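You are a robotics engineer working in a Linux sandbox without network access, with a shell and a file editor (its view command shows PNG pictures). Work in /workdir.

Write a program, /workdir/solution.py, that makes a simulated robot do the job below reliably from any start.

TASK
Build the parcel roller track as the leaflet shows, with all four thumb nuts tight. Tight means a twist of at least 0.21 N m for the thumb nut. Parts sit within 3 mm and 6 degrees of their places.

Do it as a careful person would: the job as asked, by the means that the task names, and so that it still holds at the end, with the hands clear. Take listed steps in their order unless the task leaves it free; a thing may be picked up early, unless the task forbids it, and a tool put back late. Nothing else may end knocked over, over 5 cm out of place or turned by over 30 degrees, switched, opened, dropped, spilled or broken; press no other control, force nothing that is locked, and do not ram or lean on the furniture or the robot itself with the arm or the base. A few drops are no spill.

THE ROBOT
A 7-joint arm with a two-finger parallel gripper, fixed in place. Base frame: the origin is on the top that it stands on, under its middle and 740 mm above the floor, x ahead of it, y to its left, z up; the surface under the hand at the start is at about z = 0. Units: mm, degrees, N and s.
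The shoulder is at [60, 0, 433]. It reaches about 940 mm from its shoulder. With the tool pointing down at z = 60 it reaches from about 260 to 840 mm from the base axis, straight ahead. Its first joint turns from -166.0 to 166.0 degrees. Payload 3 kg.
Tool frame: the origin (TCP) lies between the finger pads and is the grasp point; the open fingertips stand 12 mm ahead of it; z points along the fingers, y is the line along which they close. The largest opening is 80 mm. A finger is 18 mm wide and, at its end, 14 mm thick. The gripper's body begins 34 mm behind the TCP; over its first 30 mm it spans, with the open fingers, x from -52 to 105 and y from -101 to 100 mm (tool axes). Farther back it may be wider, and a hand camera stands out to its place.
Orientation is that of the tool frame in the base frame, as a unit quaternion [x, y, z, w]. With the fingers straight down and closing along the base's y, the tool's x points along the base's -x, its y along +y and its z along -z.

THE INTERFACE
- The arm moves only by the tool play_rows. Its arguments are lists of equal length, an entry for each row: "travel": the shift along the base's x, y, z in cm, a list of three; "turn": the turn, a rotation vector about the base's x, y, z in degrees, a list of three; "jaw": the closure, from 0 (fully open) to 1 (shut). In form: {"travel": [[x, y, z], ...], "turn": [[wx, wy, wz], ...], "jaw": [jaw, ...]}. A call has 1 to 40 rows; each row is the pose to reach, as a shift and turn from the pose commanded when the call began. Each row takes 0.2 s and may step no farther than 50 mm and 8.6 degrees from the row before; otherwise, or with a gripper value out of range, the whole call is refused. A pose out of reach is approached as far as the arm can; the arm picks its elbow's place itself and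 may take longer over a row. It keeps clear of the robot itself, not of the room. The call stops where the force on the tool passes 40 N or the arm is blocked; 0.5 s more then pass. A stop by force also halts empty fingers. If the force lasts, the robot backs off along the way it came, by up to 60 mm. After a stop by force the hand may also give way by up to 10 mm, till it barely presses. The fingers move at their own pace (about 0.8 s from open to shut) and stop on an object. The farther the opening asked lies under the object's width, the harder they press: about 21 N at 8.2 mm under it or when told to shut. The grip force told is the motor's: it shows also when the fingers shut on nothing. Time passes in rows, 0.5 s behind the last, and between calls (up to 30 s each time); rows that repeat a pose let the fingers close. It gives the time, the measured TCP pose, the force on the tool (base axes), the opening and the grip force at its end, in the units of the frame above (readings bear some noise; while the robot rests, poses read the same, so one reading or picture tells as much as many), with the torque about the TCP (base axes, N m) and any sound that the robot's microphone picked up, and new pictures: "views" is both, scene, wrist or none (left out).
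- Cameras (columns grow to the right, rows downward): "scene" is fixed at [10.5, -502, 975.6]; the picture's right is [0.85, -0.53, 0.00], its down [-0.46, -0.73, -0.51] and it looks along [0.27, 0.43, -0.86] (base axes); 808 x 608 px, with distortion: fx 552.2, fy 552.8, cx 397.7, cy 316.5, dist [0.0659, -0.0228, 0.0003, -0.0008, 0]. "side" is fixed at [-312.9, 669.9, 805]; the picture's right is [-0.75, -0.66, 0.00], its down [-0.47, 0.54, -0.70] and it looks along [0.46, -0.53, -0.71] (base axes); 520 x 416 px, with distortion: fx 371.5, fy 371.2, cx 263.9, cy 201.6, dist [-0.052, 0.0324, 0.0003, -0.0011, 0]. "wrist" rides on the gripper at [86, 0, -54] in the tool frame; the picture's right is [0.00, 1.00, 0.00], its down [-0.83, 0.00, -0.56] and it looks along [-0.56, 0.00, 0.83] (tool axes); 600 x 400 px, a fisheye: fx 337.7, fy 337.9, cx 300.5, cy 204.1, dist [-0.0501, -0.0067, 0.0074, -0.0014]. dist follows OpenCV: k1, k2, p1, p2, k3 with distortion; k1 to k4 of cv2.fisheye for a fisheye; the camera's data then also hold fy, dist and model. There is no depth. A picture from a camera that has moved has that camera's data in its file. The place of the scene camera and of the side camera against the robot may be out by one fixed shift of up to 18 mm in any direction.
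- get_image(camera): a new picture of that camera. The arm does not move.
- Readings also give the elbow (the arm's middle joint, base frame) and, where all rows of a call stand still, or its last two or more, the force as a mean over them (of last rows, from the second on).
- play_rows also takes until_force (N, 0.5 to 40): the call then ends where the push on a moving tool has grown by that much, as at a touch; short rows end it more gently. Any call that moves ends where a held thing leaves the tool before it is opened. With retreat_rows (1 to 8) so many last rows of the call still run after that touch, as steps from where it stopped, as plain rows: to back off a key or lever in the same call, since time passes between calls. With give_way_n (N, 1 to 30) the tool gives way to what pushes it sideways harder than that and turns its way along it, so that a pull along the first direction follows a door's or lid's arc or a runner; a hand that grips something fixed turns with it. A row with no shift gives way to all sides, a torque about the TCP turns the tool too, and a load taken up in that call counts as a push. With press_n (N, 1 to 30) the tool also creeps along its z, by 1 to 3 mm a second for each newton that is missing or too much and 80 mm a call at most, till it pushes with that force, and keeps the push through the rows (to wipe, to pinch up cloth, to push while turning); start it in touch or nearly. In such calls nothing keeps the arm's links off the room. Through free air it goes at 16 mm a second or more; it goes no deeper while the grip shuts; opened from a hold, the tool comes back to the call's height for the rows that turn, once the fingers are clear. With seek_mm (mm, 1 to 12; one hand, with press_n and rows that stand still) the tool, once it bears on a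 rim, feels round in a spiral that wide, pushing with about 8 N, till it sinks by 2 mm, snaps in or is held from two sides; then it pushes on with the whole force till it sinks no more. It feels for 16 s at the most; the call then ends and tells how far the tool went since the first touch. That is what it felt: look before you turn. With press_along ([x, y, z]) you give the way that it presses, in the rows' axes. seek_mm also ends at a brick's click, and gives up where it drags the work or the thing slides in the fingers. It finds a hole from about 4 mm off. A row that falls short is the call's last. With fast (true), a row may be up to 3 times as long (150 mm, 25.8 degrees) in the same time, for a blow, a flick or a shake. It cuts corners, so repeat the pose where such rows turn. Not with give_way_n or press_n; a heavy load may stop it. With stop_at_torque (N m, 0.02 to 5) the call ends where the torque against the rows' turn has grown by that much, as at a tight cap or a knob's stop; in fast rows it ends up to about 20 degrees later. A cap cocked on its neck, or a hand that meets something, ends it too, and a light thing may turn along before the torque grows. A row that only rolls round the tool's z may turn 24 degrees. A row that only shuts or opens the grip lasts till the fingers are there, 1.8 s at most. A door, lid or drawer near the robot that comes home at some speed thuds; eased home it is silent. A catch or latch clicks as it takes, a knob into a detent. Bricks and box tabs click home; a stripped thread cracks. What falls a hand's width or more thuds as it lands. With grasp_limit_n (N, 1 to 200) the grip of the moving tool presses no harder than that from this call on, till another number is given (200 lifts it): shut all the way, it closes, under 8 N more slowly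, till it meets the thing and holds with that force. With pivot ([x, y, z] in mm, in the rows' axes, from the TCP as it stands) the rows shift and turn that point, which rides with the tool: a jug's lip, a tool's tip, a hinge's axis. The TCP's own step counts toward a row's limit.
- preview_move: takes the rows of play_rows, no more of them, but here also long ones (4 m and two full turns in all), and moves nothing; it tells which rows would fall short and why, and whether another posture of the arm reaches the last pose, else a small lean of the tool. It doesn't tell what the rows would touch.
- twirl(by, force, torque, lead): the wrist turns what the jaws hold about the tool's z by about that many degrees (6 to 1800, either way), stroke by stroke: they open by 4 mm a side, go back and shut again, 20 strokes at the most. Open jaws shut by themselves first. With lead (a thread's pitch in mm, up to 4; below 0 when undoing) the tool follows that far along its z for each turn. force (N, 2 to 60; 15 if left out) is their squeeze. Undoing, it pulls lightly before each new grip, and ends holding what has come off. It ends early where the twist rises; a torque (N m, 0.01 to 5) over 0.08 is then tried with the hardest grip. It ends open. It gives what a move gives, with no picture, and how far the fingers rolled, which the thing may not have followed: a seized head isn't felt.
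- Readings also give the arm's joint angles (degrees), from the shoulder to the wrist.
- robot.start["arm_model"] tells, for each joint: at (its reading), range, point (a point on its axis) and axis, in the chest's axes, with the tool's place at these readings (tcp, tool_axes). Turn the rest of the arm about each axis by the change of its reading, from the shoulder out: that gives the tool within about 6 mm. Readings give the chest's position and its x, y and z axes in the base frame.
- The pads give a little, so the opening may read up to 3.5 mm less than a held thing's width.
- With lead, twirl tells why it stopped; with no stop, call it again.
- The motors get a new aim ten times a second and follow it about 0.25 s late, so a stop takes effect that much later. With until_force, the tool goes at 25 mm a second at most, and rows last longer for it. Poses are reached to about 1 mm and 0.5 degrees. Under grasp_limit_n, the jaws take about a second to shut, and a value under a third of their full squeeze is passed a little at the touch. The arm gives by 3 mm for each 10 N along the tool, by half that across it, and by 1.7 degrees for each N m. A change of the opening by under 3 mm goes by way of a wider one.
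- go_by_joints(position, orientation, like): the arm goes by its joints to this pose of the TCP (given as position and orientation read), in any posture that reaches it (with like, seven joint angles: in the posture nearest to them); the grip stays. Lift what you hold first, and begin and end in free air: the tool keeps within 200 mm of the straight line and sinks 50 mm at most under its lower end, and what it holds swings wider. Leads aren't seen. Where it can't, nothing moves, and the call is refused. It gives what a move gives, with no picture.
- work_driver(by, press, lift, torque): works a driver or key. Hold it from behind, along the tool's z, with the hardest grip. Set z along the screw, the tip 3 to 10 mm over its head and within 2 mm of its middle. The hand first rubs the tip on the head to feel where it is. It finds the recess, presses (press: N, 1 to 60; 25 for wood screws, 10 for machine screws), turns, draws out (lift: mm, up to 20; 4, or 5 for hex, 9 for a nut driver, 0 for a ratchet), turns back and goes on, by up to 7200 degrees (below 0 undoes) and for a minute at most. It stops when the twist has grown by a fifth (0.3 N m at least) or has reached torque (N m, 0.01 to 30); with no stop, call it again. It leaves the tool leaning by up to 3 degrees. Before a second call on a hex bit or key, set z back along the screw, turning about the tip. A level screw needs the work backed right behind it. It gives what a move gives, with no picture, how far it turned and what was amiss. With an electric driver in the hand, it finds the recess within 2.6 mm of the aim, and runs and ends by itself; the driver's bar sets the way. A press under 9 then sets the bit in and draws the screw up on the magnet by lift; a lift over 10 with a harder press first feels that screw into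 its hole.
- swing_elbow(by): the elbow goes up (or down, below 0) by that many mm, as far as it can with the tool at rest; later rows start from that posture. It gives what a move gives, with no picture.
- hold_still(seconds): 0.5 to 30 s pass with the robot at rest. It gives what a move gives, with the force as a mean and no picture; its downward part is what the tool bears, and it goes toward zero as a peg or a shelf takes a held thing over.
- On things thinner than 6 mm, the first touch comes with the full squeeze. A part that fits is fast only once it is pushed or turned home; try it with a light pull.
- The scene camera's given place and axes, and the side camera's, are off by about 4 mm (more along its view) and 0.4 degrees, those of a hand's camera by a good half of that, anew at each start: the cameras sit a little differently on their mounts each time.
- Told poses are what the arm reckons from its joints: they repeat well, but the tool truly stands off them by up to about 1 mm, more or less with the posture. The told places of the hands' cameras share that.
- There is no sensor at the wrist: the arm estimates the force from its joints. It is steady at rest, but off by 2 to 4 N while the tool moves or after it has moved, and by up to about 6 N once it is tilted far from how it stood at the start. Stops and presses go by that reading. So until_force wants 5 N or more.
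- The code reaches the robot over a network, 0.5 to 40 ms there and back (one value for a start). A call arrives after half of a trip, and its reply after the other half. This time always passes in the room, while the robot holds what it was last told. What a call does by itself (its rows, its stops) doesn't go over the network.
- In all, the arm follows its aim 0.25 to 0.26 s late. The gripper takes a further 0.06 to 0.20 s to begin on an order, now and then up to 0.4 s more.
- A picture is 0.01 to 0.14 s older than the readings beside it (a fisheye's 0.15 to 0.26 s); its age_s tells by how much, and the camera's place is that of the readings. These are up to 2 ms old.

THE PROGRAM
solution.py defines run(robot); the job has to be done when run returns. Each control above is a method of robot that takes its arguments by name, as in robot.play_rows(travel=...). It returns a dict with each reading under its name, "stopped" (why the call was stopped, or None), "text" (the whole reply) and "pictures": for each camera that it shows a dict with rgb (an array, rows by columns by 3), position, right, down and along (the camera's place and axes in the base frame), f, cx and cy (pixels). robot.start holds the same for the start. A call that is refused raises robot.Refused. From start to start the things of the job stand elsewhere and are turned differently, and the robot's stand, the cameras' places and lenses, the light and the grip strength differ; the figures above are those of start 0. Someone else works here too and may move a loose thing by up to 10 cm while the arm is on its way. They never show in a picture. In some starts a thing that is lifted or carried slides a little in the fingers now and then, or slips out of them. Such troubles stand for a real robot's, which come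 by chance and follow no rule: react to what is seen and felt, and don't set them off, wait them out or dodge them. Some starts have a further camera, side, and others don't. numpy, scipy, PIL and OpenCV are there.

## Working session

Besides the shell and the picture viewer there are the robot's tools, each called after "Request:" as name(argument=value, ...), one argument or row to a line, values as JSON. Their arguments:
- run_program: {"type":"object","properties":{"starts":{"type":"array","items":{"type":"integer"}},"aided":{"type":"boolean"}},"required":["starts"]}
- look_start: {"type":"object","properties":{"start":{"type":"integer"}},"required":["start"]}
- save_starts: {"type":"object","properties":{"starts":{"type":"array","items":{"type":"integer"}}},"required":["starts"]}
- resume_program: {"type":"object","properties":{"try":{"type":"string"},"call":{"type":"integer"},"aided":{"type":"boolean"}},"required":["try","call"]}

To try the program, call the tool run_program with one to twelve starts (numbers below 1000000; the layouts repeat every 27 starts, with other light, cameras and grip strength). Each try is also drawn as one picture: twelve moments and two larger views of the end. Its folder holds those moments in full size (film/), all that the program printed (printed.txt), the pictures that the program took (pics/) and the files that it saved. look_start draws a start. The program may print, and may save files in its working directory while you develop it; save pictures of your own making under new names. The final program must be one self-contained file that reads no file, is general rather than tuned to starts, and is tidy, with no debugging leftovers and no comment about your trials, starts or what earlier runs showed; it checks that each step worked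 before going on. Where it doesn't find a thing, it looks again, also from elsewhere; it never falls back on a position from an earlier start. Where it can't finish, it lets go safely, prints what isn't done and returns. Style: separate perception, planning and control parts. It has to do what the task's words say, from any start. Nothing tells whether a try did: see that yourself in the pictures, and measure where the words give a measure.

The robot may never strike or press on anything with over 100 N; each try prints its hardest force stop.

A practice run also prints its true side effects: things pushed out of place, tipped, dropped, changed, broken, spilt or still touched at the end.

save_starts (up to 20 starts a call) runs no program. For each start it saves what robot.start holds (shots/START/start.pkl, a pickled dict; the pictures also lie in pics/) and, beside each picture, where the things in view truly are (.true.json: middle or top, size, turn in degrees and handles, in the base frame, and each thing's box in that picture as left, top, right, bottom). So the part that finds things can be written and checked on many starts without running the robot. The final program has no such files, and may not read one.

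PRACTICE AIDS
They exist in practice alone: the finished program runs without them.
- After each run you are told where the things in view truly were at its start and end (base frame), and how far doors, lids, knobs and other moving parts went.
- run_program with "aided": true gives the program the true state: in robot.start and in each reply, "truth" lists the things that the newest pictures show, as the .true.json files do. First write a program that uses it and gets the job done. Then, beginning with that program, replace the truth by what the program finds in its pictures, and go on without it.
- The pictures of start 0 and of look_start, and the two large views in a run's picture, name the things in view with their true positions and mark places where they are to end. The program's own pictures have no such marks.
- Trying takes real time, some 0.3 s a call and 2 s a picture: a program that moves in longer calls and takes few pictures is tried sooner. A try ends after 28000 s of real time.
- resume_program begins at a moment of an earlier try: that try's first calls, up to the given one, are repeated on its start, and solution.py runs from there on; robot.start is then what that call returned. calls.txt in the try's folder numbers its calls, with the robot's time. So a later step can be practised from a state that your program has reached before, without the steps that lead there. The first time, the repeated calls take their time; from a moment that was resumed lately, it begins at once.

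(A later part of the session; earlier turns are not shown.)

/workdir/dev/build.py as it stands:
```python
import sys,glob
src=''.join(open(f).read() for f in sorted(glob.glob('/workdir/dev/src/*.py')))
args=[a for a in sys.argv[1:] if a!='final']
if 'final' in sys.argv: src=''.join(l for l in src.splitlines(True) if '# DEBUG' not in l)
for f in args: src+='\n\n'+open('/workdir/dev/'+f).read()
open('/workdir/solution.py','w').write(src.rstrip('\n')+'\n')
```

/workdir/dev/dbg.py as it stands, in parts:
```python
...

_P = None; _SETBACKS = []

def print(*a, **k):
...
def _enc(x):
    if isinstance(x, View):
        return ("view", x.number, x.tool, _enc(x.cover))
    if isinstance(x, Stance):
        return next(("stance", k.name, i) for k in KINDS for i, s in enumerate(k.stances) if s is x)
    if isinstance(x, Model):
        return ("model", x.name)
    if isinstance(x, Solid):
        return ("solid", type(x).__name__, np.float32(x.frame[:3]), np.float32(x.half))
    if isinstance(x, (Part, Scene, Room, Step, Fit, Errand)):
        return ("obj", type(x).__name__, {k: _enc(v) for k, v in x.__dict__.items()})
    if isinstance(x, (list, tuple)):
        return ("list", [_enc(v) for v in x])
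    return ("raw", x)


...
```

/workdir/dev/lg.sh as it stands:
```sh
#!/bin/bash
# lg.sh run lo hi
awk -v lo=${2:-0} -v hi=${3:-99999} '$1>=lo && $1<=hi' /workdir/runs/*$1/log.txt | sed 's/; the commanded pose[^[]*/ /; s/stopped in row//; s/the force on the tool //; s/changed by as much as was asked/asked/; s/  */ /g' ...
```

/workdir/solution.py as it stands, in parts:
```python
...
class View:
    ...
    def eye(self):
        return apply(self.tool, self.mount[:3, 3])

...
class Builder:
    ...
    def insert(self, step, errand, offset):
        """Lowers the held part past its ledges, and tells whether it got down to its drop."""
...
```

Request:
run_program(
  starts=[24,8,14,5],
  aided=true,
)

```text
start 24: the program crashed; ended at 82 s after 35 calls; force stops 0; side effects: none; picture: runs/040_start24/film.png
truly, at the start (base frame, mm): track frame middle [339.0, 345.0, 45.0], turned -86.0 degrees; steel roller middle [90.0, 594.0, 15.0], turned 109.0 degrees; steel roller middle [122.0, 404.0, 15.0], turned 172.0 degrees; steel roller middle [310.0, 650.0, 23.0], turned 0.0 degrees; steel roller middle [360.0, 650.0, 23.0], turned 0.0 degrees; brake roller middle [460.0, 650.0, 23.0], turned 0.0 degrees; steel roller middle [410.0, 650.0, 23.0], turned 0.0 degrees; brake roller middle [550.0, 655.0, 15.0], turned -1.0 degrees; end stop middle [335.0, 790.0, 33.0], turned -90.0 degrees; keeper bar middle [370.0, 108.0, 20.0], turned 0.0 degrees; guide rail middle [374.0, 15.0, 24.0], turned 0.0 degrees; keeper bar middle [366.0, 57.0, 20.0], turned -2.0 degrees; guide rail middle [432.0, -29.0, 24.0], turned 3.0 degrees; spacer middle [241.0, -225.0, 10.0], turned -54.0 degrees; spacer middle [299.0, -190.0, 10.0], turned -96.0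 degrees; spacer middle [258.0, -144.0, 18.0], turned 42.0 degrees
truly, at the end (base frame, mm): track frame middle [339.0, 345.0, 45.0], turned -86.0 degrees; steel roller middle [90.0, 594.0, 15.0], turned 109.0 degrees; steel roller middle [122.0, 404.0, 15.0], turned 172.0 degrees; steel roller middle [310.0, 650.0, 23.0], turned 0.0 degrees; steel roller middle [360.0, 650.0, 23.0], turned 0.0 degrees; brake roller middle [460.0, 650.0, 23.0], turned 0.0 degrees; steel roller middle [410.0, 650.0, 23.0], turned 0.0 degrees; brake roller middle [550.0, 655.0, 15.0], turned -1.0 degrees; end stop middle [335.0, 790.0, 33.0], turned -90.0 degrees; keeper bar middle [370.0, 108.0, 20.0], turned 0.0 degrees; guide rail middle [374.0, 15.0, 24.0], turned 0.0 degrees; keeper bar middle [366.0, 57.0, 20.0], turned -2.0 degrees; guide rail middle [432.0, -29.0, 24.0], turned 3.0 degrees; spacer middle [241.0, -225.0, 10.0], turned -54.0 degrees; spacer middle [299.0, -190.0, 10.0], turned -96.0 degrees; spacer middle [258.0, -144.0, 18.0], turned 42.0 degrees
35 ## case brake roller [549. 655.  17.] 26
35 ## ^^^^^^^^^^^^^^^^^^^^^^^^^^^^^^^^^^^^^^
_pickle.PicklingError: Can't pickle <class '<run_path>.Racks'>: import of module '<run_path>' failed

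Traceback (most recent call last):
  File "solution.py", line 2541, in run
    _dump(builder)
    ~~~~~^^^^^^^^^
  File "solution.py", line 2513, in _dump
    _pk.dump(dict(rec=_REC, states=_STATES, truth=_TRUTH, tools=_TOOLS, cal=(c.mount, c.gain) if c else None), open("rec.pkl", "wb"))
    ~~~~~~~~^^^^^^^^^^^^^^^^^^^^^^^^^^^^^^^^^^^^^^^^^^^^^^^^^^^^^^^^^^^^^^^^^^^^^^^^^^^^^^^^^^^^^^^^^^^^^^^^^^^^^^^^^^^^^^^^^^^^^^^^^
_pickle.PicklingError: Can't pickle <class '<run_path>.Racks'>: import of module '<run_path>' failed

start 8: the program crashed; ended at 92 s after 39 calls; force stops 0; side effects: none; picture: runs/040_start8/film.png
truly, at the start (base frame, mm): track frame middle [312.0, 261.0, 45.0], turned -88.0 degrees; steel roller middle [210.0, 550.0, 23.0], turned 0.0 degrees; steel roller middle [385.0, 772.0, 15.0], turned -118.0 degrees; steel roller middle [119.0, 358.0, 15.0], turned -50.0 degrees; steel roller middle [360.0, 550.0, 23.0], turned 0.0 degrees; brake roller middle [460.0, 550.0, 23.0], turned 0.0 degrees; steel roller middle [410.0, 550.0, 23.0], turned 0.0 degrees; brake roller middle [510.0, 550.0, 23.0], turned 0.0 degrees; end stop middle [335.0, 690.0, 33.0], turned -90.0 degrees; keeper bar middle [370.0, 8.0, 20.0], turned 0.0 degrees; guide rail middle [370.0, -76.0, 24.0], turned 0.0 degrees; keeper bar middle [370.0, -34.0, 20.0], turned 0.0 degrees; guide rail middle [370.0, -118.0, 24.0], turned 0.0 degrees; spacer middle [239.0, -270.0, 10.0], turned -134.0 degrees; spacer middle [585.0, -91.0, 10.0], turned -173.0 degrees; spacer middle [566.0, -206.0, 10.0], turned 49.0 degrees
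truly, at the end (base frame, mm): track frame middle [312.0, 261.0, 45.0], turned -88.0 degrees; steel roller middle [210.0, 550.0, 23.0], turned 0.0 degrees; steel roller middle [385.0, 772.0, 15.0], turned -118.0 degrees; steel roller middle [119.0, 358.0, 15.0], turned -50.0 degrees; steel roller middle [360.0, 550.0, 23.0], turned 0.0 degrees; brake roller middle [460.0, 550.0, 23.0], turned 0.0 degrees; steel roller middle [410.0, 550.0, 23.0], turned 0.0 degrees; brake roller middle [510.0, 550.0, 23.0], turned 0.0 degrees; end stop middle [335.0, 690.0, 33.0], turned -90.0 degrees; keeper bar middle [370.0, 8.0, 20.0], turned 0.0 degrees; guide rail middle [370.0, -76.0, 24.0], turned 0.0 degrees; keeper bar middle [370.0, -34.0, 20.0], turned 0.0 degrees; guide rail middle [370.0, -118.0, 24.0], turned 0.0 degrees; spacer middle [239.0, -270.0, 10.0], turned -134.0 degrees; spacer middle [585.0, -91.0, 10.0], turned -173.0 degrees; spacer middle [566.0, -206.0, 10.0], turned 49.0 degrees
39 ## case steel roller [385. 771.  14.] 43
39 ## ^^^^^^^^^^^^^^^^^^^^^^^^^^^^^^^^^^^^^^
_pickle.PicklingError: Can't pickle <class '<run_path>.Racks'>: import of module '<run_path>' failed

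Traceback (most recent call last):
  File "solution.py", line 2541, in run
    _dump(builder)
    ~~~~~^^^^^^^^^
  File "solution.py", line 2513, in _dump
    _pk.dump(dict(rec=_REC, states=_STATES, truth=_TRUTH, tools=_TOOLS, cal=(c.mount, c.gain) if c else None), open("rec.pkl", "wb"))
    ~~~~~~~~^^^^^^^^^^^^^^^^^^^^^^^^^^^^^^^^^^^^^^^^^^^^^^^^^^^^^^^^^^^^^^^^^^^^^^^^^^^^^^^^^^^^^^^^^^^^^^^^^^^^^^^^^^^^^^^^^^^^^^^^^
_pickle.PicklingError: Can't pickle <class '<run_path>.Racks'>: import of module '<run_path>' failed

start 14: the program crashed; ended at 82 s after 36 calls; force stops 0; side effects: none; picture: runs/040_start14/film.png
truly, at the start (base frame, mm): track frame middle [346.0, 317.0, 45.0], turned -89.0 degrees; steel roller middle [74.0, 623.0, 15.0], turned 78.0 degrees; steel roller middle [147.0, 755.0, 15.0], turned 163.0 degrees; steel roller middle [17.0, 349.0, 15.0], turned -82.0 degrees; steel roller middle [360.0, 600.0, 23.0], turned 0.0 degrees; brake roller middle [460.0, 600.0, 23.0], turned 0.0 degrees; steel roller middle [410.0, 600.0, 23.0], turned 0.0 degrees; brake roller middle [577.0, 662.0, 15.0], turned 60.0 degrees; end stop middle [335.0, 740.0, 33.0], turned -90.0 degrees; keeper bar middle [370.0, 58.0, 20.0], turned 0.0 degrees; guide rail middle [370.0, -26.0, 24.0], turned 0.0 degrees; keeper bar middle [370.0, 16.0, 20.0], turned 0.0 degrees; guide rail middle [371.0, -65.0, 24.0], turned 0.0 degrees; spacer middle [334.0, -156.0, 18.0], turned -120.0 degrees; spacer middle [194.0, -157.0, 10.0], turned 23.0 degrees; spacer middle [274.0, -255.0, 10.0], turned -156.0 degrees
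truly, at the end (base frame, mm): track frame middle [346.0, 317.0, 45.0], turned -89.0 degrees; steel roller middle [74.0, 623.0, 15.0], turned 78.0 degrees; steel roller middle [147.0, 755.0, 15.0], turned 163.0 degrees; steel roller middle [17.0, 349.0, 15.0], turned -82.0 degrees; steel roller middle [360.0, 600.0, 23.0], turned 0.0 degrees; brake roller middle [460.0, 600.0, 23.0], turned 0.0 degrees; steel roller middle [410.0, 600.0, 23.0], turned 0.0 degrees; brake roller middle [577.0, 662.0, 15.0], turned 60.0 degrees; end stop middle [335.0, 740.0, 33.0], turned -90.0 degrees; keeper bar middle [370.0, 58.0, 20.0], turned 0.0 degrees; guide rail middle [370.0, -26.0, 24.0], turned 0.0 degrees; keeper bar middle [370.0, 16.0, 20.0], turned 0.0 degrees; guide rail middle [371.0, -65.0, 24.0], turned 0.0 degrees; spacer middle [334.0, -156.0, 18.0], turned -120.0 degrees; spacer middle [194.0, -157.0, 10.0], turned 23.0 degrees; spacer middle [274.0, -255.0, 10.0], turned -156.0 degrees
36 ## case brake roller [577. 661.  15.] 36
36 ## ^^^^^^^^^^^^^^^^^^^^^^^^^^^^^^^^^^^^^^
_pickle.PicklingError: Can't pickle <class '<run_path>.Racks'>: import of module '<run_path>' failed

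Traceback (most recent call last):
  File "solution.py", line 2541, in run
    _dump(builder)
    ~~~~~^^^^^^^^^
  File "solution.py", line 2513, in _dump
    _pk.dump(dict(rec=_REC, states=_STATES, truth=_TRUTH, tools=_TOOLS, cal=(c.mount, c.gain) if c else None), open("rec.pkl", "wb"))
    ~~~~~~~~^^^^^^^^^^^^^^^^^^^^^^^^^^^^^^^^^^^^^^^^^^^^^^^^^^^^^^^^^^^^^^^^^^^^^^^^^^^^^^^^^^^^^^^^^^^^^^^^^^^^^^^^^^^^^^^^^^^^^^^^^
_pickle.PicklingError: Can't pickle <class '<run_path>.Racks'>: import of module '<run_path>' failed

start 5: the program crashed; ended at 145 s after 71 calls; force stops 0; side effects: none; picture: runs/040_start5/film.png
truly, at the start (base frame, mm): track frame middle [252.0, 318.0, 45.0], turned -90.0 degrees; steel roller middle [17.0, 478.0, 15.0], turned -48.0 degrees; steel roller middle [159.0, 668.0, 22.0], turned -180.0 degrees; steel roller middle [260.0, 600.0, 23.0], turned 0.0 degrees; steel roller middle [310.0, 600.0, 23.0], turned 0.0 degrees; brake roller middle [556.0, 608.0, 15.0], turned 27.0 degrees; steel roller middle [360.0, 600.0, 23.0], turned 0.0 degrees; brake roller middle [460.0, 600.0, 23.0], turned 0.0 degrees; end stop middle [285.0, 740.0, 33.0], turned -90.0 degrees; keeper bar middle [320.0, 58.0, 20.0], turned 0.0 degrees; guide rail middle [320.0, -26.0, 24.0], turned 0.0 degrees; keeper bar middle [318.0, 16.0, 20.0], turned 2.0 degrees; guide rail middle [455.0, -72.0, 22.0], turned 0.0 degrees; spacer middle [190.0, -178.0, 18.0], turned -176.0 degrees; spacer middle [267.0, -213.0, 10.0], turned -31.0 degrees; spacer middle [490.0, -167.0, 10.0], turned 81.0 degrees
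truly, at the end (base frame, mm): track frame middle [268.0, 313.0, 45.0], turned -86.0 degrees; steel roller middle [17.0, 478.0, 15.0], turned -48.0 degrees; steel roller middle [159.0, 668.0, 22.0], turned -180.0 degrees; steel roller middle [260.0, 600.0, 23.0], turned 0.0 degrees; steel roller middle [310.0, 600.0, 23.0], turned 0.0 degrees; brake roller middle [556.0, 608.0, 15.0], turned 27.0 degrees; steel roller middle [360.0, 600.0, 23.0], turned 0.0 degrees; brake roller middle [460.0, 600.0, 23.0], turned 0.0 degrees; end stop middle [285.0, 740.0, 33.0], turned -90.0 degrees; keeper bar middle [320.0, 58.0, 20.0], turned 0.0 degrees; guide rail middle [320.0, -26.0, 24.0], turned 0.0 degrees; keeper bar middle [318.0, 16.0, 20.0], turned 2.0 degrees; guide rail middle [455.0, -72.0, 22.0], turned 0.0 degrees; spacer middle [190.0, -178.0, 18.0], turned -176.0 degrees; spacer middle [267.0, -213.0, 10.0], turned -31.0 degrees; spacer middle [490.0, -167.0, 10.0], turned 81.0 degrees
39 ## pull [33.2  0.   0. ]
71 ## frame [268.  312.9   0.  -86.2  -0.   -0. ]
71 ## case brake roller [555. 607.  15.] 14
71 ## ^^^^^^^^^^^^^^^^^^^^^^^^^^^^^^^^^^^^^^
_pickle.PicklingError: Can't pickle <class '<run_path>.Racks'>: import of module '<run_path>' failed

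Traceback (most recent call last):
  File "solution.py", line 2541, in run
    _dump(builder)
    ~~~~~^^^^^^^^^
  File "solution.py", line 2513, in _dump
    _pk.dump(dict(rec=_REC, states=_STATES, truth=_TRUTH, tools=_TOOLS, cal=(c.mount, c.gain) if c else None), open("rec.pkl", "wb"))
    ~~~~~~~~^^^^^^^^^^^^^^^^^^^^^^^^^^^^^^^^^^^^^^^^^^^^^^^^^^^^^^^^^^^^^^^^^^^^^^^^^^^^^^^^^^^^^^^^^^^^^^^^^^^^^^^^^^^^^^^^^^^^^^^^^
_pickle.PicklingError: Can't pickle <class '<run_path>.Racks'>: import of module '<run_path>' failed
```

```bash
cd /workdir/dev; sed -i 's/(Part, Scene, Room, Step, Fit, Errand))/(Part, Scene, Room, Step, Fit, Errand, Racks, Chart))/' dbg.py; python3 - <<'E'
s=open('/workdir/dev/dbg.py').read()
s=s.replace('''    if isinstance(x, Stance):''','''    if isinstance(x, Racks):
        return _RACKS.setdefault(id(x), ("obj", "Racks", dict(margins=("raw", np.float32(x.margins)), chart=("obj", "Chart", {k: ("raw", np.float32(v)) for k, v in x.chart.__dict__.items()}), keep=("raw", None))))
    if isinstance(x, Stance):''').replace("_P = None;","_RACKS = {}; _P = None;")
open('/workdir/dev/dbg.py','w').write(s)
E
python3 build.py dbg.py tgt.py; mkdir -p /tmp/x; cd /tmp/x; python3 - <<'E'
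import sys; sys.path.insert(0,'/workdir/dev')
import runpy,pickle,numpy as np
g=runpy.run_path('/workdir/solution.py')
ch=g['Chart'](g['pose'](),(30,30),3); r=g['Racks'](ch,np.eye(21,dtype=bool))
print(len(pickle.dumps(g['_enc']([g['Scene'](g['Room'](np.eye(4),np.eye(4)),np.eye(4),r)]))))
E
ls /workdir/runs/040_start5/film | head -20
```

```text
8145
00_0s.png
01_11s.png
02_20s.png
03_31s.png
04_44s.png
05_83s.png
06_89s.png
07_100s.png
08_112s.png
09_126s.png
10_133s.png
11_145s.png
```

View /workdir/runs/040_start5/film.png

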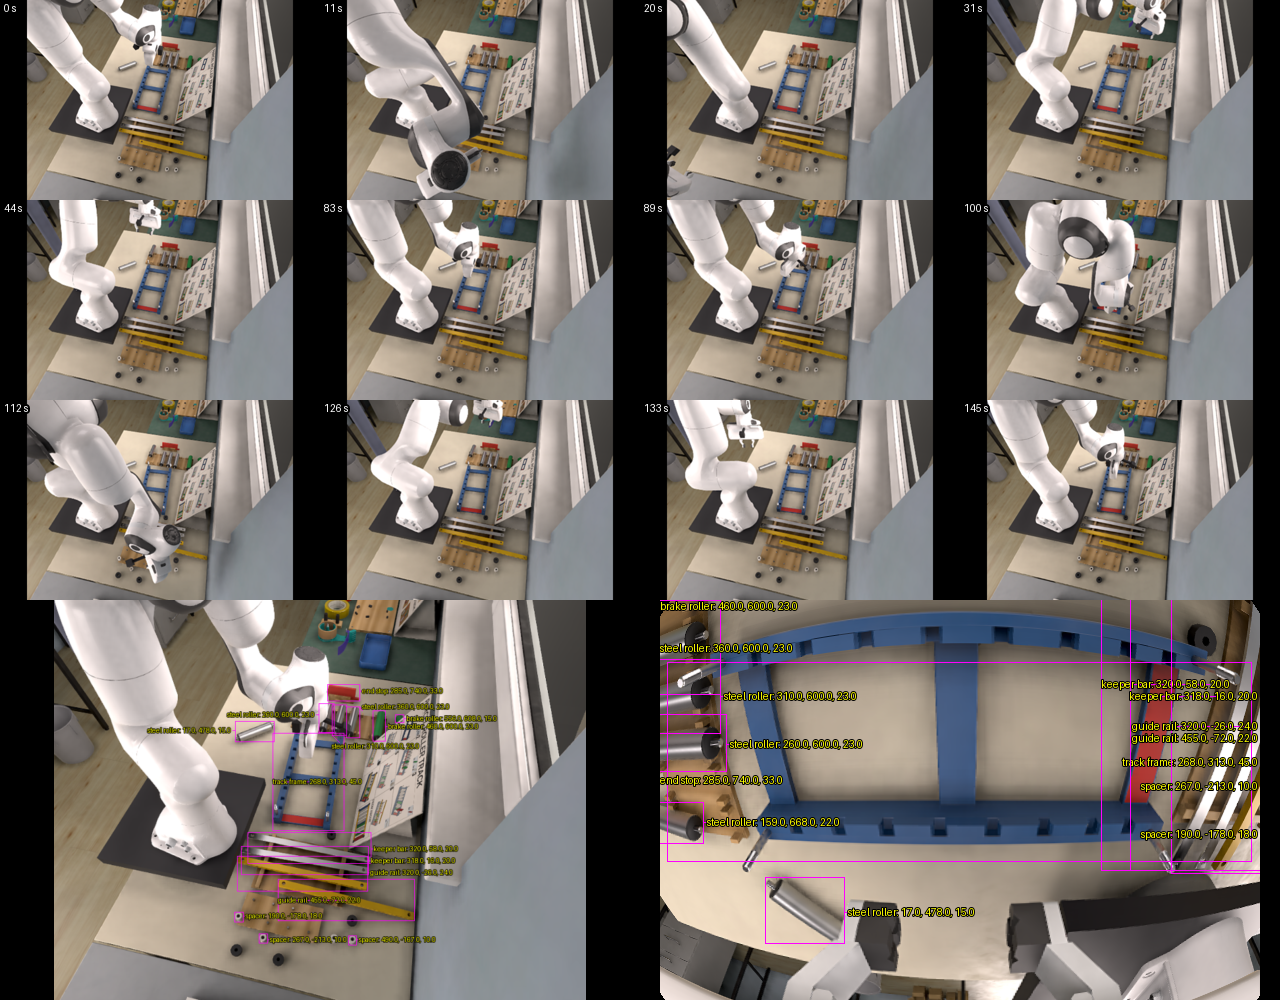

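Request:
run_program(
  starts=[24,8,14,20],
  aided=true,
)

```text
start 24: the program ran to its end; ended at 219 s after 98 calls; force stops 0; side effects: none; picture: runs/041_start24/film.png
truly, at the start (base frame, mm): track frame middle [339.0, 345.0, 45.0], turned -86.0 degrees; steel roller middle [90.0, 594.0, 15.0], turned 109.0 degrees; steel roller middle [122.0, 404.0, 15.0], turned 172.0 degrees; steel roller middle [310.0, 650.0, 23.0], turned 0.0 degrees; steel roller middle [360.0, 650.0, 23.0], turned 0.0 degrees; brake roller middle [460.0, 650.0, 23.0], turned 0.0 degrees; steel roller middle [410.0, 650.0, 23.0], turned 0.0 degrees; brake roller middle [550.0, 655.0, 15.0], turned -1.0 degrees; end stop middle [335.0, 790.0, 33.0], turned -90.0 degrees; keeper bar middle [370.0, 108.0, 20.0], turned 0.0 degrees; guide rail middle [374.0, 15.0, 24.0], turned 0.0 degrees; keeper bar middle [366.0, 57.0, 20.0], turned -2.0 degrees; guide rail middle [432.0, -29.0, 24.0], turned 3.0 degrees; spacer middle [241.0, -225.0, 10.0], turned -54.0 degrees; spacer middle [299.0, -190.0, 10.0], turned -96.0 degrees; spacer middle [258.0, -144.0, 18.0], turned 42.0 degrees
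truly, at the end (base frame, mm): track frame middle [339.0, 345.0, 45.0], turned -86.0 degrees; steel roller middle [90.0, 594.0, 15.0], turned 109.0 degrees; steel roller middle [122.0, 404.0, 15.0], turned 172.0 degrees; steel roller middle [310.0, 650.0, 23.0], turned 0.0 degrees; steel roller middle [360.0, 650.0, 23.0], turned 0.0 degrees; brake roller middle [460.0, 650.0, 23.0], turned 0.0 degrees; steel roller middle [410.0, 650.0, 23.0], turned 0.0 degrees; brake roller middle [341.0, 317.0, 34.0], turned 94.0 degrees; end stop middle [349.0, 197.0, 55.0], turned 94.0 degrees; keeper bar middle [370.0, 108.0, 20.0], turned 0.0 degrees; guide rail middle [374.0, 15.0, 24.0], turned 0.0 degrees; keeper bar middle [366.0, 57.0, 20.0], turned -2.0 degrees; guide rail middle [432.0, -29.0, 24.0], turned 3.0 degrees; spacer middle [241.0, -225.0, 10.0], turned -54.0 degrees; spacer middle [299.0, -190.0, 10.0], turned -96.0 degrees; spacer middle [258.0, -144.0, 18.0], turned 42.0 degrees
36 ## case brake roller [548. 655.  17.] 26
68 ## ok
68 ## case end stop [335. 790.  31.] 15
97 ## ok
98 The roller track is built and its four nuts are tight.
98 ## robot 219 s, real 344 s, cpu 77 s

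start 8: the program ran to its end; ended at 244 s after 102 calls; force stops 0; side effects: none; picture: runs/041_start8/film.png
truly, at the start (base frame, mm): track frame middle [312.0, 261.0, 45.0], turned -88.0 degrees; steel roller middle [210.0, 550.0, 23.0], turned 0.0 degrees; steel roller middle [385.0, 772.0, 15.0], turned -118.0 degrees; steel roller middle [119.0, 358.0, 15.0], turned -50.0 degrees; steel roller middle [360.0, 550.0, 23.0], turned 0.0 degrees; brake roller middle [460.0, 550.0, 23.0], turned 0.0 degrees; steel roller middle [410.0, 550.0, 23.0], turned 0.0 degrees; brake roller middle [510.0, 550.0, 23.0], turned 0.0 degrees; end stop middle [335.0, 690.0, 33.0], turned -90.0 degrees; keeper bar middle [370.0, 8.0, 20.0], turned 0.0 degrees; guide rail middle [370.0, -76.0, 24.0], turned 0.0 degrees; keeper bar middle [370.0, -34.0, 20.0], turned 0.0 degrees; guide rail middle [370.0, -118.0, 24.0], turned 0.0 degrees; spacer middle [239.0, -270.0, 10.0], turned -134.0 degrees; spacer middle [585.0, -91.0, 10.0], turned -173.0 degrees; spacer middle [566.0, -206.0, 10.0], turned 49.0 degrees
truly, at the end (base frame, mm): track frame middle [312.0, 261.0, 45.0], turned -88.0 degrees; steel roller middle [210.0, 550.0, 23.0], turned 0.0 degrees; steel roller middle [308.0, 401.0, 34.0], turned -88.0 degrees; steel roller middle [119.0, 358.0, 15.0], turned -50.0 degrees; steel roller middle [360.0, 550.0, 23.0], turned 0.0 degrees; brake roller middle [460.0, 550.0, 23.0], turned 0.0 degrees; steel roller middle [410.0, 550.0, 23.0], turned 0.0 degrees; brake roller middle [510.0, 550.0, 23.0], turned 0.0 degrees; end stop middle [335.0, 690.0, 33.0], turned -90.0 degrees; keeper bar middle [370.0, 8.0, 20.0], turned 0.0 degrees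; guide rail middle [370.0, -76.0, 24.0], turned 0.0 degrees; keeper bar middle [370.0, -34.0, 20.0], turned 0.0 degrees; guide rail middle [370.0, -118.0, 24.0], turned 0.0 degrees; spacer middle [239.0, -270.0, 10.0], turned -134.0 degrees; spacer middle [585.0, -91.0, 10.0], turned -173.0 degrees; spacer middle [566.0, -206.0, 10.0], turned 49.0 degrees
39 ## case steel roller [385. 770.  15.] 43
72 ## ok
72 ## case thumb nut [  83. -159.    4.] 15
102 ## ok
102 The roller track is built and its four nuts are tight.
102 ## robot 244 s, real 387 s, cpu 92 s

start 14: the program ran to its end; ended at 438 s after 215 calls; force stops 0; side effects: none; picture: runs/041_start14/film.png
truly, at the start (base frame, mm): track frame middle [346.0, 317.0, 45.0], turned -89.0 degrees; steel roller middle [74.0, 623.0, 15.0], turned 78.0 degrees; steel roller middle [147.0, 755.0, 15.0], turned 163.0 degrees; steel roller middle [17.0, 349.0, 15.0], turned -82.0 degrees; steel roller middle [360.0, 600.0, 23.0], turned 0.0 degrees; brake roller middle [460.0, 600.0, 23.0], turned 0.0 degrees; steel roller middle [410.0, 600.0, 23.0], turned 0.0 degrees; brake roller middle [577.0, 662.0, 15.0], turned 60.0 degrees; end stop middle [335.0, 740.0, 33.0], turned -90.0 degrees; keeper bar middle [370.0, 58.0, 20.0], turned 0.0 degrees; guide rail middle [370.0, -26.0, 24.0], turned 0.0 degrees; keeper bar middle [370.0, 16.0, 20.0], turned 0.0 degrees; guide rail middle [371.0, -65.0, 24.0], turned 0.0 degrees; spacer middle [334.0, -156.0, 18.0], turned -120.0 degrees; spacer middle [194.0, -157.0, 10.0], turned 23.0 degrees; spacer middle [274.0, -255.0, 10.0], turned -156.0 degrees
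truly, at the end (base frame, mm): track frame middle [346.0, 317.0, 45.0], turned -89.0 degrees; steel roller middle [74.0, 623.0, 15.0], turned 78.0 degrees; steel roller middle [147.0, 755.0, 15.0], turned 163.0 degrees; steel roller middle [17.0, 349.0, 15.0], turned -82.0 degrees; steel roller middle [360.0, 600.0, 23.0], turned 0.0 degrees; brake roller middle [460.0, 600.0, 23.0], turned 0.0 degrees; steel roller middle [410.0, 600.0, 23.0], turned 0.0 degrees; brake roller middle [347.0, 289.0, 34.0], turned -89.0 degrees; end stop middle [335.0, 740.0, 33.0], turned -90.0 degrees; keeper bar middle [370.0, 58.0, 20.0], turned 0.0 degrees; guide rail middle [370.0, -26.0, 24.0], turned 0.0 degrees; keeper bar middle [370.0, 16.0, 20.0], turned 0.0 degrees; guide rail middle [371.0, -65.0, 24.0], turned 0.0 degrees; spacer middle [334.0, -156.0, 18.0], turned -120.0 degrees; spacer middle [194.0, -157.0, 10.0], turned 23.0 degrees; spacer middle [125.0, 465.0, 10.0], turned 105.0 degrees
36 ## case brake roller [577. 661.  15.] 37
99 Setback: regrip.
119 Setback: the brake roller was not where it had been seen.
153 ## ok
153 ## case spacer [ 194. -157.   13.] 6
164 Setback: the spacer was not where it had been seen.
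183 Setback: the spacer was not where it had been seen.
215 ## ok
215 The roller track is built and its four nuts are tight.
215 ## robot 438 s, real 613 s, cpu 108 s

start 20: the program ran to its end; ended at 164 s after 70 calls; force stops 0; side effects: none; picture: runs/041_start20/film.png
truly, at the start (base frame, mm): track frame middle [380.0, -40.0, 45.0], turned -132.0 degrees; steel roller middle [537.0, 240.0, 23.0], turned -45.0 degrees; steel roller middle [256.0, 173.0, 15.0], turned -24.0 degrees; steel roller middle [415.0, 259.0, 15.0], turned -44.0 degrees; steel roller middle [870.0, 201.0, 15.0], turned 32.0 degrees; brake roller middle [714.0, 63.0, 23.0], turned -45.0 degrees; steel roller middle [824.0, -34.0, 15.0], turned -174.0 degrees; brake roller middle [750.0, 28.0, 23.0], turned -45.0 degrees; end stop middle [725.0, 251.0, 33.0], turned -135.0 degrees; keeper bar middle [267.0, -256.0, 20.0], turned -45.0 degrees; guide rail middle [207.0, -321.0, 24.0], turned -45.0 degrees; keeper bar middle [237.0, -285.0, 20.0], turned -46.0 degrees; guide rail middle [173.0, -353.0, 24.0], turned -47.0 degrees; spacer middle [-48.0, -247.0, 10.0], turned 89.0 degrees; spacer middle [121.0, -510.0, 10.0], turned 156.0 degrees; spacer middle [165.0, -555.0, 10.0], turned -43.0 degrees
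truly, at the end (base frame, mm): track frame middle [380.0, -40.0, 45.0], turned -132.0 degrees; steel roller middle [537.0, 240.0, 23.0], turned -45.0 degrees; steel roller middle [256.0, 173.0, 15.0], turned -24.0 degrees; steel roller middle [415.0, 259.0, 15.0], turned -44.0 degrees; steel roller middle [473.0, 64.0, 34.0], turned 48.0 degrees; brake roller middle [714.0, 63.0, 23.0], turned -45.0 degrees; steel roller middle [824.0, -34.0, 15.0], turned -174.0 degrees; brake roller middle [750.0, 28.0, 23.0], turned -45.0 degrees; end stop middle [725.0, 251.0, 33.0], turned -135.0 degrees; keeper bar middle [267.0, -256.0, 20.0], turned -45.0 degrees; guide rail middle [207.0, -321.0, 24.0], turned -45.0 degrees; keeper bar middle [237.0, -285.0, 20.0], turned -46.0 degrees; guide rail middle [173.0, -353.0, 24.0], turned -47.0 degrees; spacer middle [-48.0, -247.0, 10.0], turned 89.0 degrees; spacer middle [121.0, -510.0, 10.0], turned 156.0 degrees; spacer middle [165.0, -555.0, 10.0], turned -43.0 degrees
39 ## case steel roller [869. 201.  16.] 18
69 ## ok
70 The roller track is built and its four nuts are tight.
70 ## robot 164 s, real 265 s, cpu 59 s
```

```bash
cd /workdir/dev; for s in 24 8 14 20; do echo == $s; ./lg.sh 041_start$s 30 999 120 | grep -v 'frame\|see \|gauge\|wiggled\|ends'; done
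```

```text
== 24
 31 45 survey [339.5 344.3 0. -85.9 0. -0. ] ['gu75', 'gu65', 'ke66', 'ke63', 'br54', 'br50', 'st60', 'st56', 'st55', 's
 36 84 ## case brake roller [548. 655. 17.] 26
 40 114 pick 29 [22. 11. 0.] 12 36 [ 37. 75. 32. 56. -51. 54. -192.]
 49 137 stop: 12: asked [545.5 631.8 27. ]
 49 137 miss [1.7 1.3 1.2]
 50 138 gap 29.2
 52 141 place 1 4 [ 47. 20. -1. 147. 1. 13. 42.]
 58 152 held [ 0.5 -0.3 -0. 0.6 0.4 0. ] 0.76
 63 163 held [-0. 0.1 0. -0.1 0. 0. ] 0.75
 68 168 seat [-0. -0.1 -0.2 -0.2 0.1 0. ] 0.6
 68 168 ## ok
 68 168 ## case end stop [335. 790. 31.] 15
 72 178 pick 15 [ 0. 19. -12.] 22 24 [ 73. 65. -2. 69. -10. 26. -98.]
 78 189 miss [ 0.3 -0.6 0. ]
 79 190 gap 8.1
 81 193 place 1 2 [ 30. 10. 4. 157. 13. 24. 18.]
 86 200 held [ 1.1 0.1 -0. 0.1 0.3 0.1] 0.58
 92 211 held [ 0.2 -0. 0.2 0. -0.2 0. ] 0.59
 97 218 seat [-1.5 -0.2 -1.1 -0.3 0.2 1.4] 0.47
 97 218 ## ok
 98 219 The roller track is built and its four nuts are tight.
 98 219 ## robot 219 s, real 344 s, cpu 77 s
== 8
 33 50 survey [312.5 259.7 0. -88.4 0. -0. ] ['gu61', 'gu55', 'ke64', 'ke60', 'br50', 'br48', 'st52', 'st49', 'st48', 's
 39 91 ## case steel roller [385. 770. 15.] 43
 42 126 pick 44 [-43. 11. -12.] 21 62 [ 65. 68. -1. 67. 4. 24. -130.]
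 48 147 stop: 12: asked [423.6 748.2 26.5]
 48 147 miss [ 0. -0.1 1. ]
 49 149 gap 29.0
 51 152 place 1 4 [ 64. 22. -1. 140. 26. 26. 37.]
 56 160 held [ 5.1 -0.1 -6.8 -0. 6.5 -0. ] 0.55
 56 160 place 1 4 [ 64. 25. -9. 138. -3. 14. -124.]
 60 167 held [-0.8 0.1 -0.2 0. 1.5 0. ] 0.49
 67 180 held [ 0.3 0. -0.4 0.1 0.1 0. ] 0.42
 72 186 seat [ 0.1 0. -0.2 -0. 0.1 0. ] 0.55
 72 186 ## ok
 72 186 ## case thumb nut [ 83. -159. 4.] 15
 75 194 pick 14 [ 0. 10.5 -47. ] 47 37 [-80. 29. -1. 153. 0. 45. -0.]
 81 207 miss [-0.2 -0. 0.9]
 82 208 gap 25.4
 84 211 place 0 8 [ 65. 42. -0. 106. 10. 79. 7.]
 90 222 held [ 0.6 -0. -0.3 -0. -0.5 -0. ] 0.57
 90 222 set down [-18. 366.4 20. ] 38
 94 232 stop: 12: asked [-18. 366.7 21.1]
 102 244 search [(array([-18.8, 370.1, 6.1, 0. , 0. , -0. ]), 0.62)]
 102 244 ## ok
 102 244 The roller track is built and its four nuts are tight.
 102 244 ## robot 244 s, real 387 s, cpu 92 s
== 14
 31 44 survey [345.3 316.2 0. -88.8 -0. -0. ] ['gu65', 'gu55', 'ke61', 'ke61', 'br48', 'br42', 'st57', 'st54', 'st53', '
 36 83 ## case brake roller [577. 661. 15.] 37
 40 117 pick 34 [ 43. 7.5 -24. ] 27 62 [ 55. 68. 1. 68. -29. 20. -108.]
 46 137 miss [0. 0.2 0.8]
 47 138 gap 29.8
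 49 140 place 1 4 [ 37. 25. 0. 133. 20. 43. 19.]
 54 148 held [ 6.7 0.2 4.2 0.3 14.3 0.1] 0.35
 54 148 place 1 4 [ 42. 20. -0. 143. 15. 25. 26.]
 56 150 held [-3.1 -0.2 -0.3 0.2 -0.4 -0. ] 0.41
 58 155 stop: 13: asked [389.1 291. 77.8]
 65 166 place 1 4 [ 38. 20. 3. 143. 13. 25. 28.]
 69 173 held [-0.6 0.2 -0.2 -0.2 0.9 0. ] 0.42
 75 185 held [-0.4 0. 7.1 -0.3 9.2 -0. ] 0.46
 82 196 place 1 4 [ 42. 19. -0. 148. 1. 13. 40.]
 86 204 held [-0.4 -0.1 0. -0.1 -0.3 0. ] 0.54
 92 216 held [-0.4 -0. 6.7 0.2 8.5 0. ] 0.44
 99 227 Setback: regrip.
 99 227 set down [ -0.6 761.5 26.4] 8
 112 250 search [(array([-21. , 723.6, 13. , 59.8, 0. , 0. ]), 0.47)]
 119 263 search [(array([ 33.6, 789.2, 13.2, 41.9, -0.1, -0. ]), 0.44)]
 119 263 Setback: the brake roller was not where it had been seen.
 122 268 pick 5 [-0. 4. 0.] 6 36 [89. 69. 4. 58. 0. 48. 48.]
 130 281 miss [ 0.1 -0.5 -0.7]
 131 282 gap 29.2
 133 285 place 1 4 [ 44. 19. 1. 153. -1. 8. -136.]
 138 293 held [ 0.1 -0. -0.2 0. 0.6 0. ] 0.33
 145 306 held [ 0.1 -0. 0.1 -0. -0.2 0. ] 0.32
 153 319 seat [ 0.1 -0.2 -0.4 -0. 0.3 -0. ] 0.45
 153 319 ## ok
 153 319 ## case spacer [ 194. -157. 13.] 6
 164 341 search [(array([ 193.5, -156.7, 9.1, -0. , 0. , 0. ]), 0.54)]
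 164 341 Setback: the spacer was not where it had been seen.
 169 351 pick 6 [ 0. 11. 0.] 0 27 [ -79. 22. 9. 162. -132. 5. -118.]
 183 379 search []
 183 379 Setback: the spacer was not where it had been seen.
 186 392 pick 2 [ 0. 11. 0.] 0 27 [ -50. 21. 0. 163. 1. -4. -150.]
 194 407 miss [-0. -0.4 -0.7]
 195 408 gap 16.6
 197 411 place 0 2 [ 68. 29. -0. 130. 1. 21. 96.]
 203 421 held [-0.1 -0.1 0.5 0. -0.2 -0. ] 0.71
 203 421 set down [125. 465.9 19.8] 0
 215 438 search [(array([125. , 465.3, 8.7, -0. , -0. , -0. ]), 0.54)]
 215 438 ## ok
 215 438 The roller track is built and its four nuts are tight.
 215 438 ## robot 438 s, real 613 s, cpu 108 s
== 20
 33 49 survey [ 379.4 -39.7 0. -131.8 0. -0. ] ['gu64', 'gu63', 'ke61', 'ke59', 'br55', 'br53', 'st65', 'st63', 'st58', 
 39 90 ## case steel roller [869. 201. 16.] 18
 42 114 pick 18 [0. 7.5 0. ] 24 32 [12. 68. 2. 68. 16. 22. 56.]
 50 134 stop: 13: asked [864.3 198.8 23.9]
 50 134 miss [-0.4 0.3 1.8]
 51 135 gap 29.2
 53 138 place 1 4 [ 8. 19. 1. 151. -2. 10. 52.]
 57 143 held [ 0.1 -0.1 -0.2 0.1 0.1 0. ] 0.5
 64 156 held [ 0. 0. 0.1 -0. -0.1 -0. ] 0.5
 69 162 seat [-0.4 -0.5 0.3 0. 0.6 0. ] 0.61
 69 162 ## ok
 70 164 The roller track is built and its four nuts are tight.
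 70 164 ## robot 164 s, real 265 s, cpu 59 s
```

```bash
cd /workdir/dev; ls; wc -l src/*.py; cat lg.sh; ls /workdir | head -50
```

```text
013_start0.pkl
013_start28.pkl
all.py
build.py
cal.py
cal0.pkl
cal0b.pkl
dbg.py
dims.py
e.py
e1.py
e2.py
e3.py
e4.py
ed.py
exp1.py
exp10.py
exp10r.py
exp11.py
exp12.py
exp13.py
exp14.py
exp15.py
exp16.py
exp17.py
exp18.py
exp2.py
exp3.py
exp4.py
exp5.py
exp6.py
exp7.py
exp8.py
exp9.py
exp_base.py
geo.py
inv54.pkl
inv55.pkl
inv56.pkl
inv57.pkl
inv58.pkl
inv59.pkl
inv60.pkl
inv61.pkl
inv62.pkl
inv63.pkl
inv64.pkl
inv65.pkl
inv66.pkl
inv67.pkl
inv68.pkl
inv69.pkl
inv70.pkl
inv71.pkl
inv72.pkl
inv73.pkl
inv74.pkl
inv75.pkl
inv76.pkl
inv77.pkl
inv78.pkl
inv79.pkl
inv80.pkl
kin0.py
lg.sh
lib.py
mini.py
mont.py
mos.pkl
o1
o1.txt
o2
o2.txt
o3
o4
rec.py
rooms.pkl
rooms2.pkl
src
src_bak_s6
src_bak_s7
src_bak_s8
src_bak_s9
t1.py
t10.py
t11.py
t12.py
t13.py
t14.py
t15.py
t16.py
t17.py
t18.py
t19.py
t2.py
t20.py
t21.py
t22.py
t23.py
t24.py
t25.py
t26.py
t27.py
t27b.py
t28.py
t29.py
t3.py
t30.py
t31.out
t31.py
t32.py
t33.py
t34.py
t35.py
t36.py
t37.py
t4.py
t40.py
t41.py
t42.py
t43.py
t44.py
t45.py
t46.py
t47.py
t48.py
t49.py
t5.py
t50.py
t51.py
t52.py
t53.py
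t54.py
t55.py
t56.py
t57.py
t58.py
t59.py
t6.py
t60.py
t61.py
t62.py
t63.py
t64.py
t65.py
t66.py
t7.py
t8.py
t9.py
tgt.py
truth.py
util.py
    20 src/00_head.py
   225 src/10_geometry.py
   234 src/20_models.py
   107 src/25_scene.py
   237 src/30_views.py
    72 src/35_charts.py
    75 src/40_room.py
   169 src/45_parts.py
   127 src/50_kinematics.py
   158 src/55_paths.py
    72 src/58_lookouts.py
   315 src/60_plans.py
   122 src/70_arm.py
   159 src/75_scout.py
   329 src/80_builder.py
  2421 total
#!/bin/bash
# lg.sh run lo hi
awk -v lo=${2:-0} -v hi=${3:-99999} '$1>=lo && $1<=hi' /workdir/runs/*$1/log.txt | sed 's/; the commanded pose[^[]*/ /; s/stopped in row//; s/the force on the tool //; s/changed by as much as was asked/asked/; s/  */ /g' | cut -c1-${4:-130}
dev
pics
runs
shots
solution.py
start0
v
```

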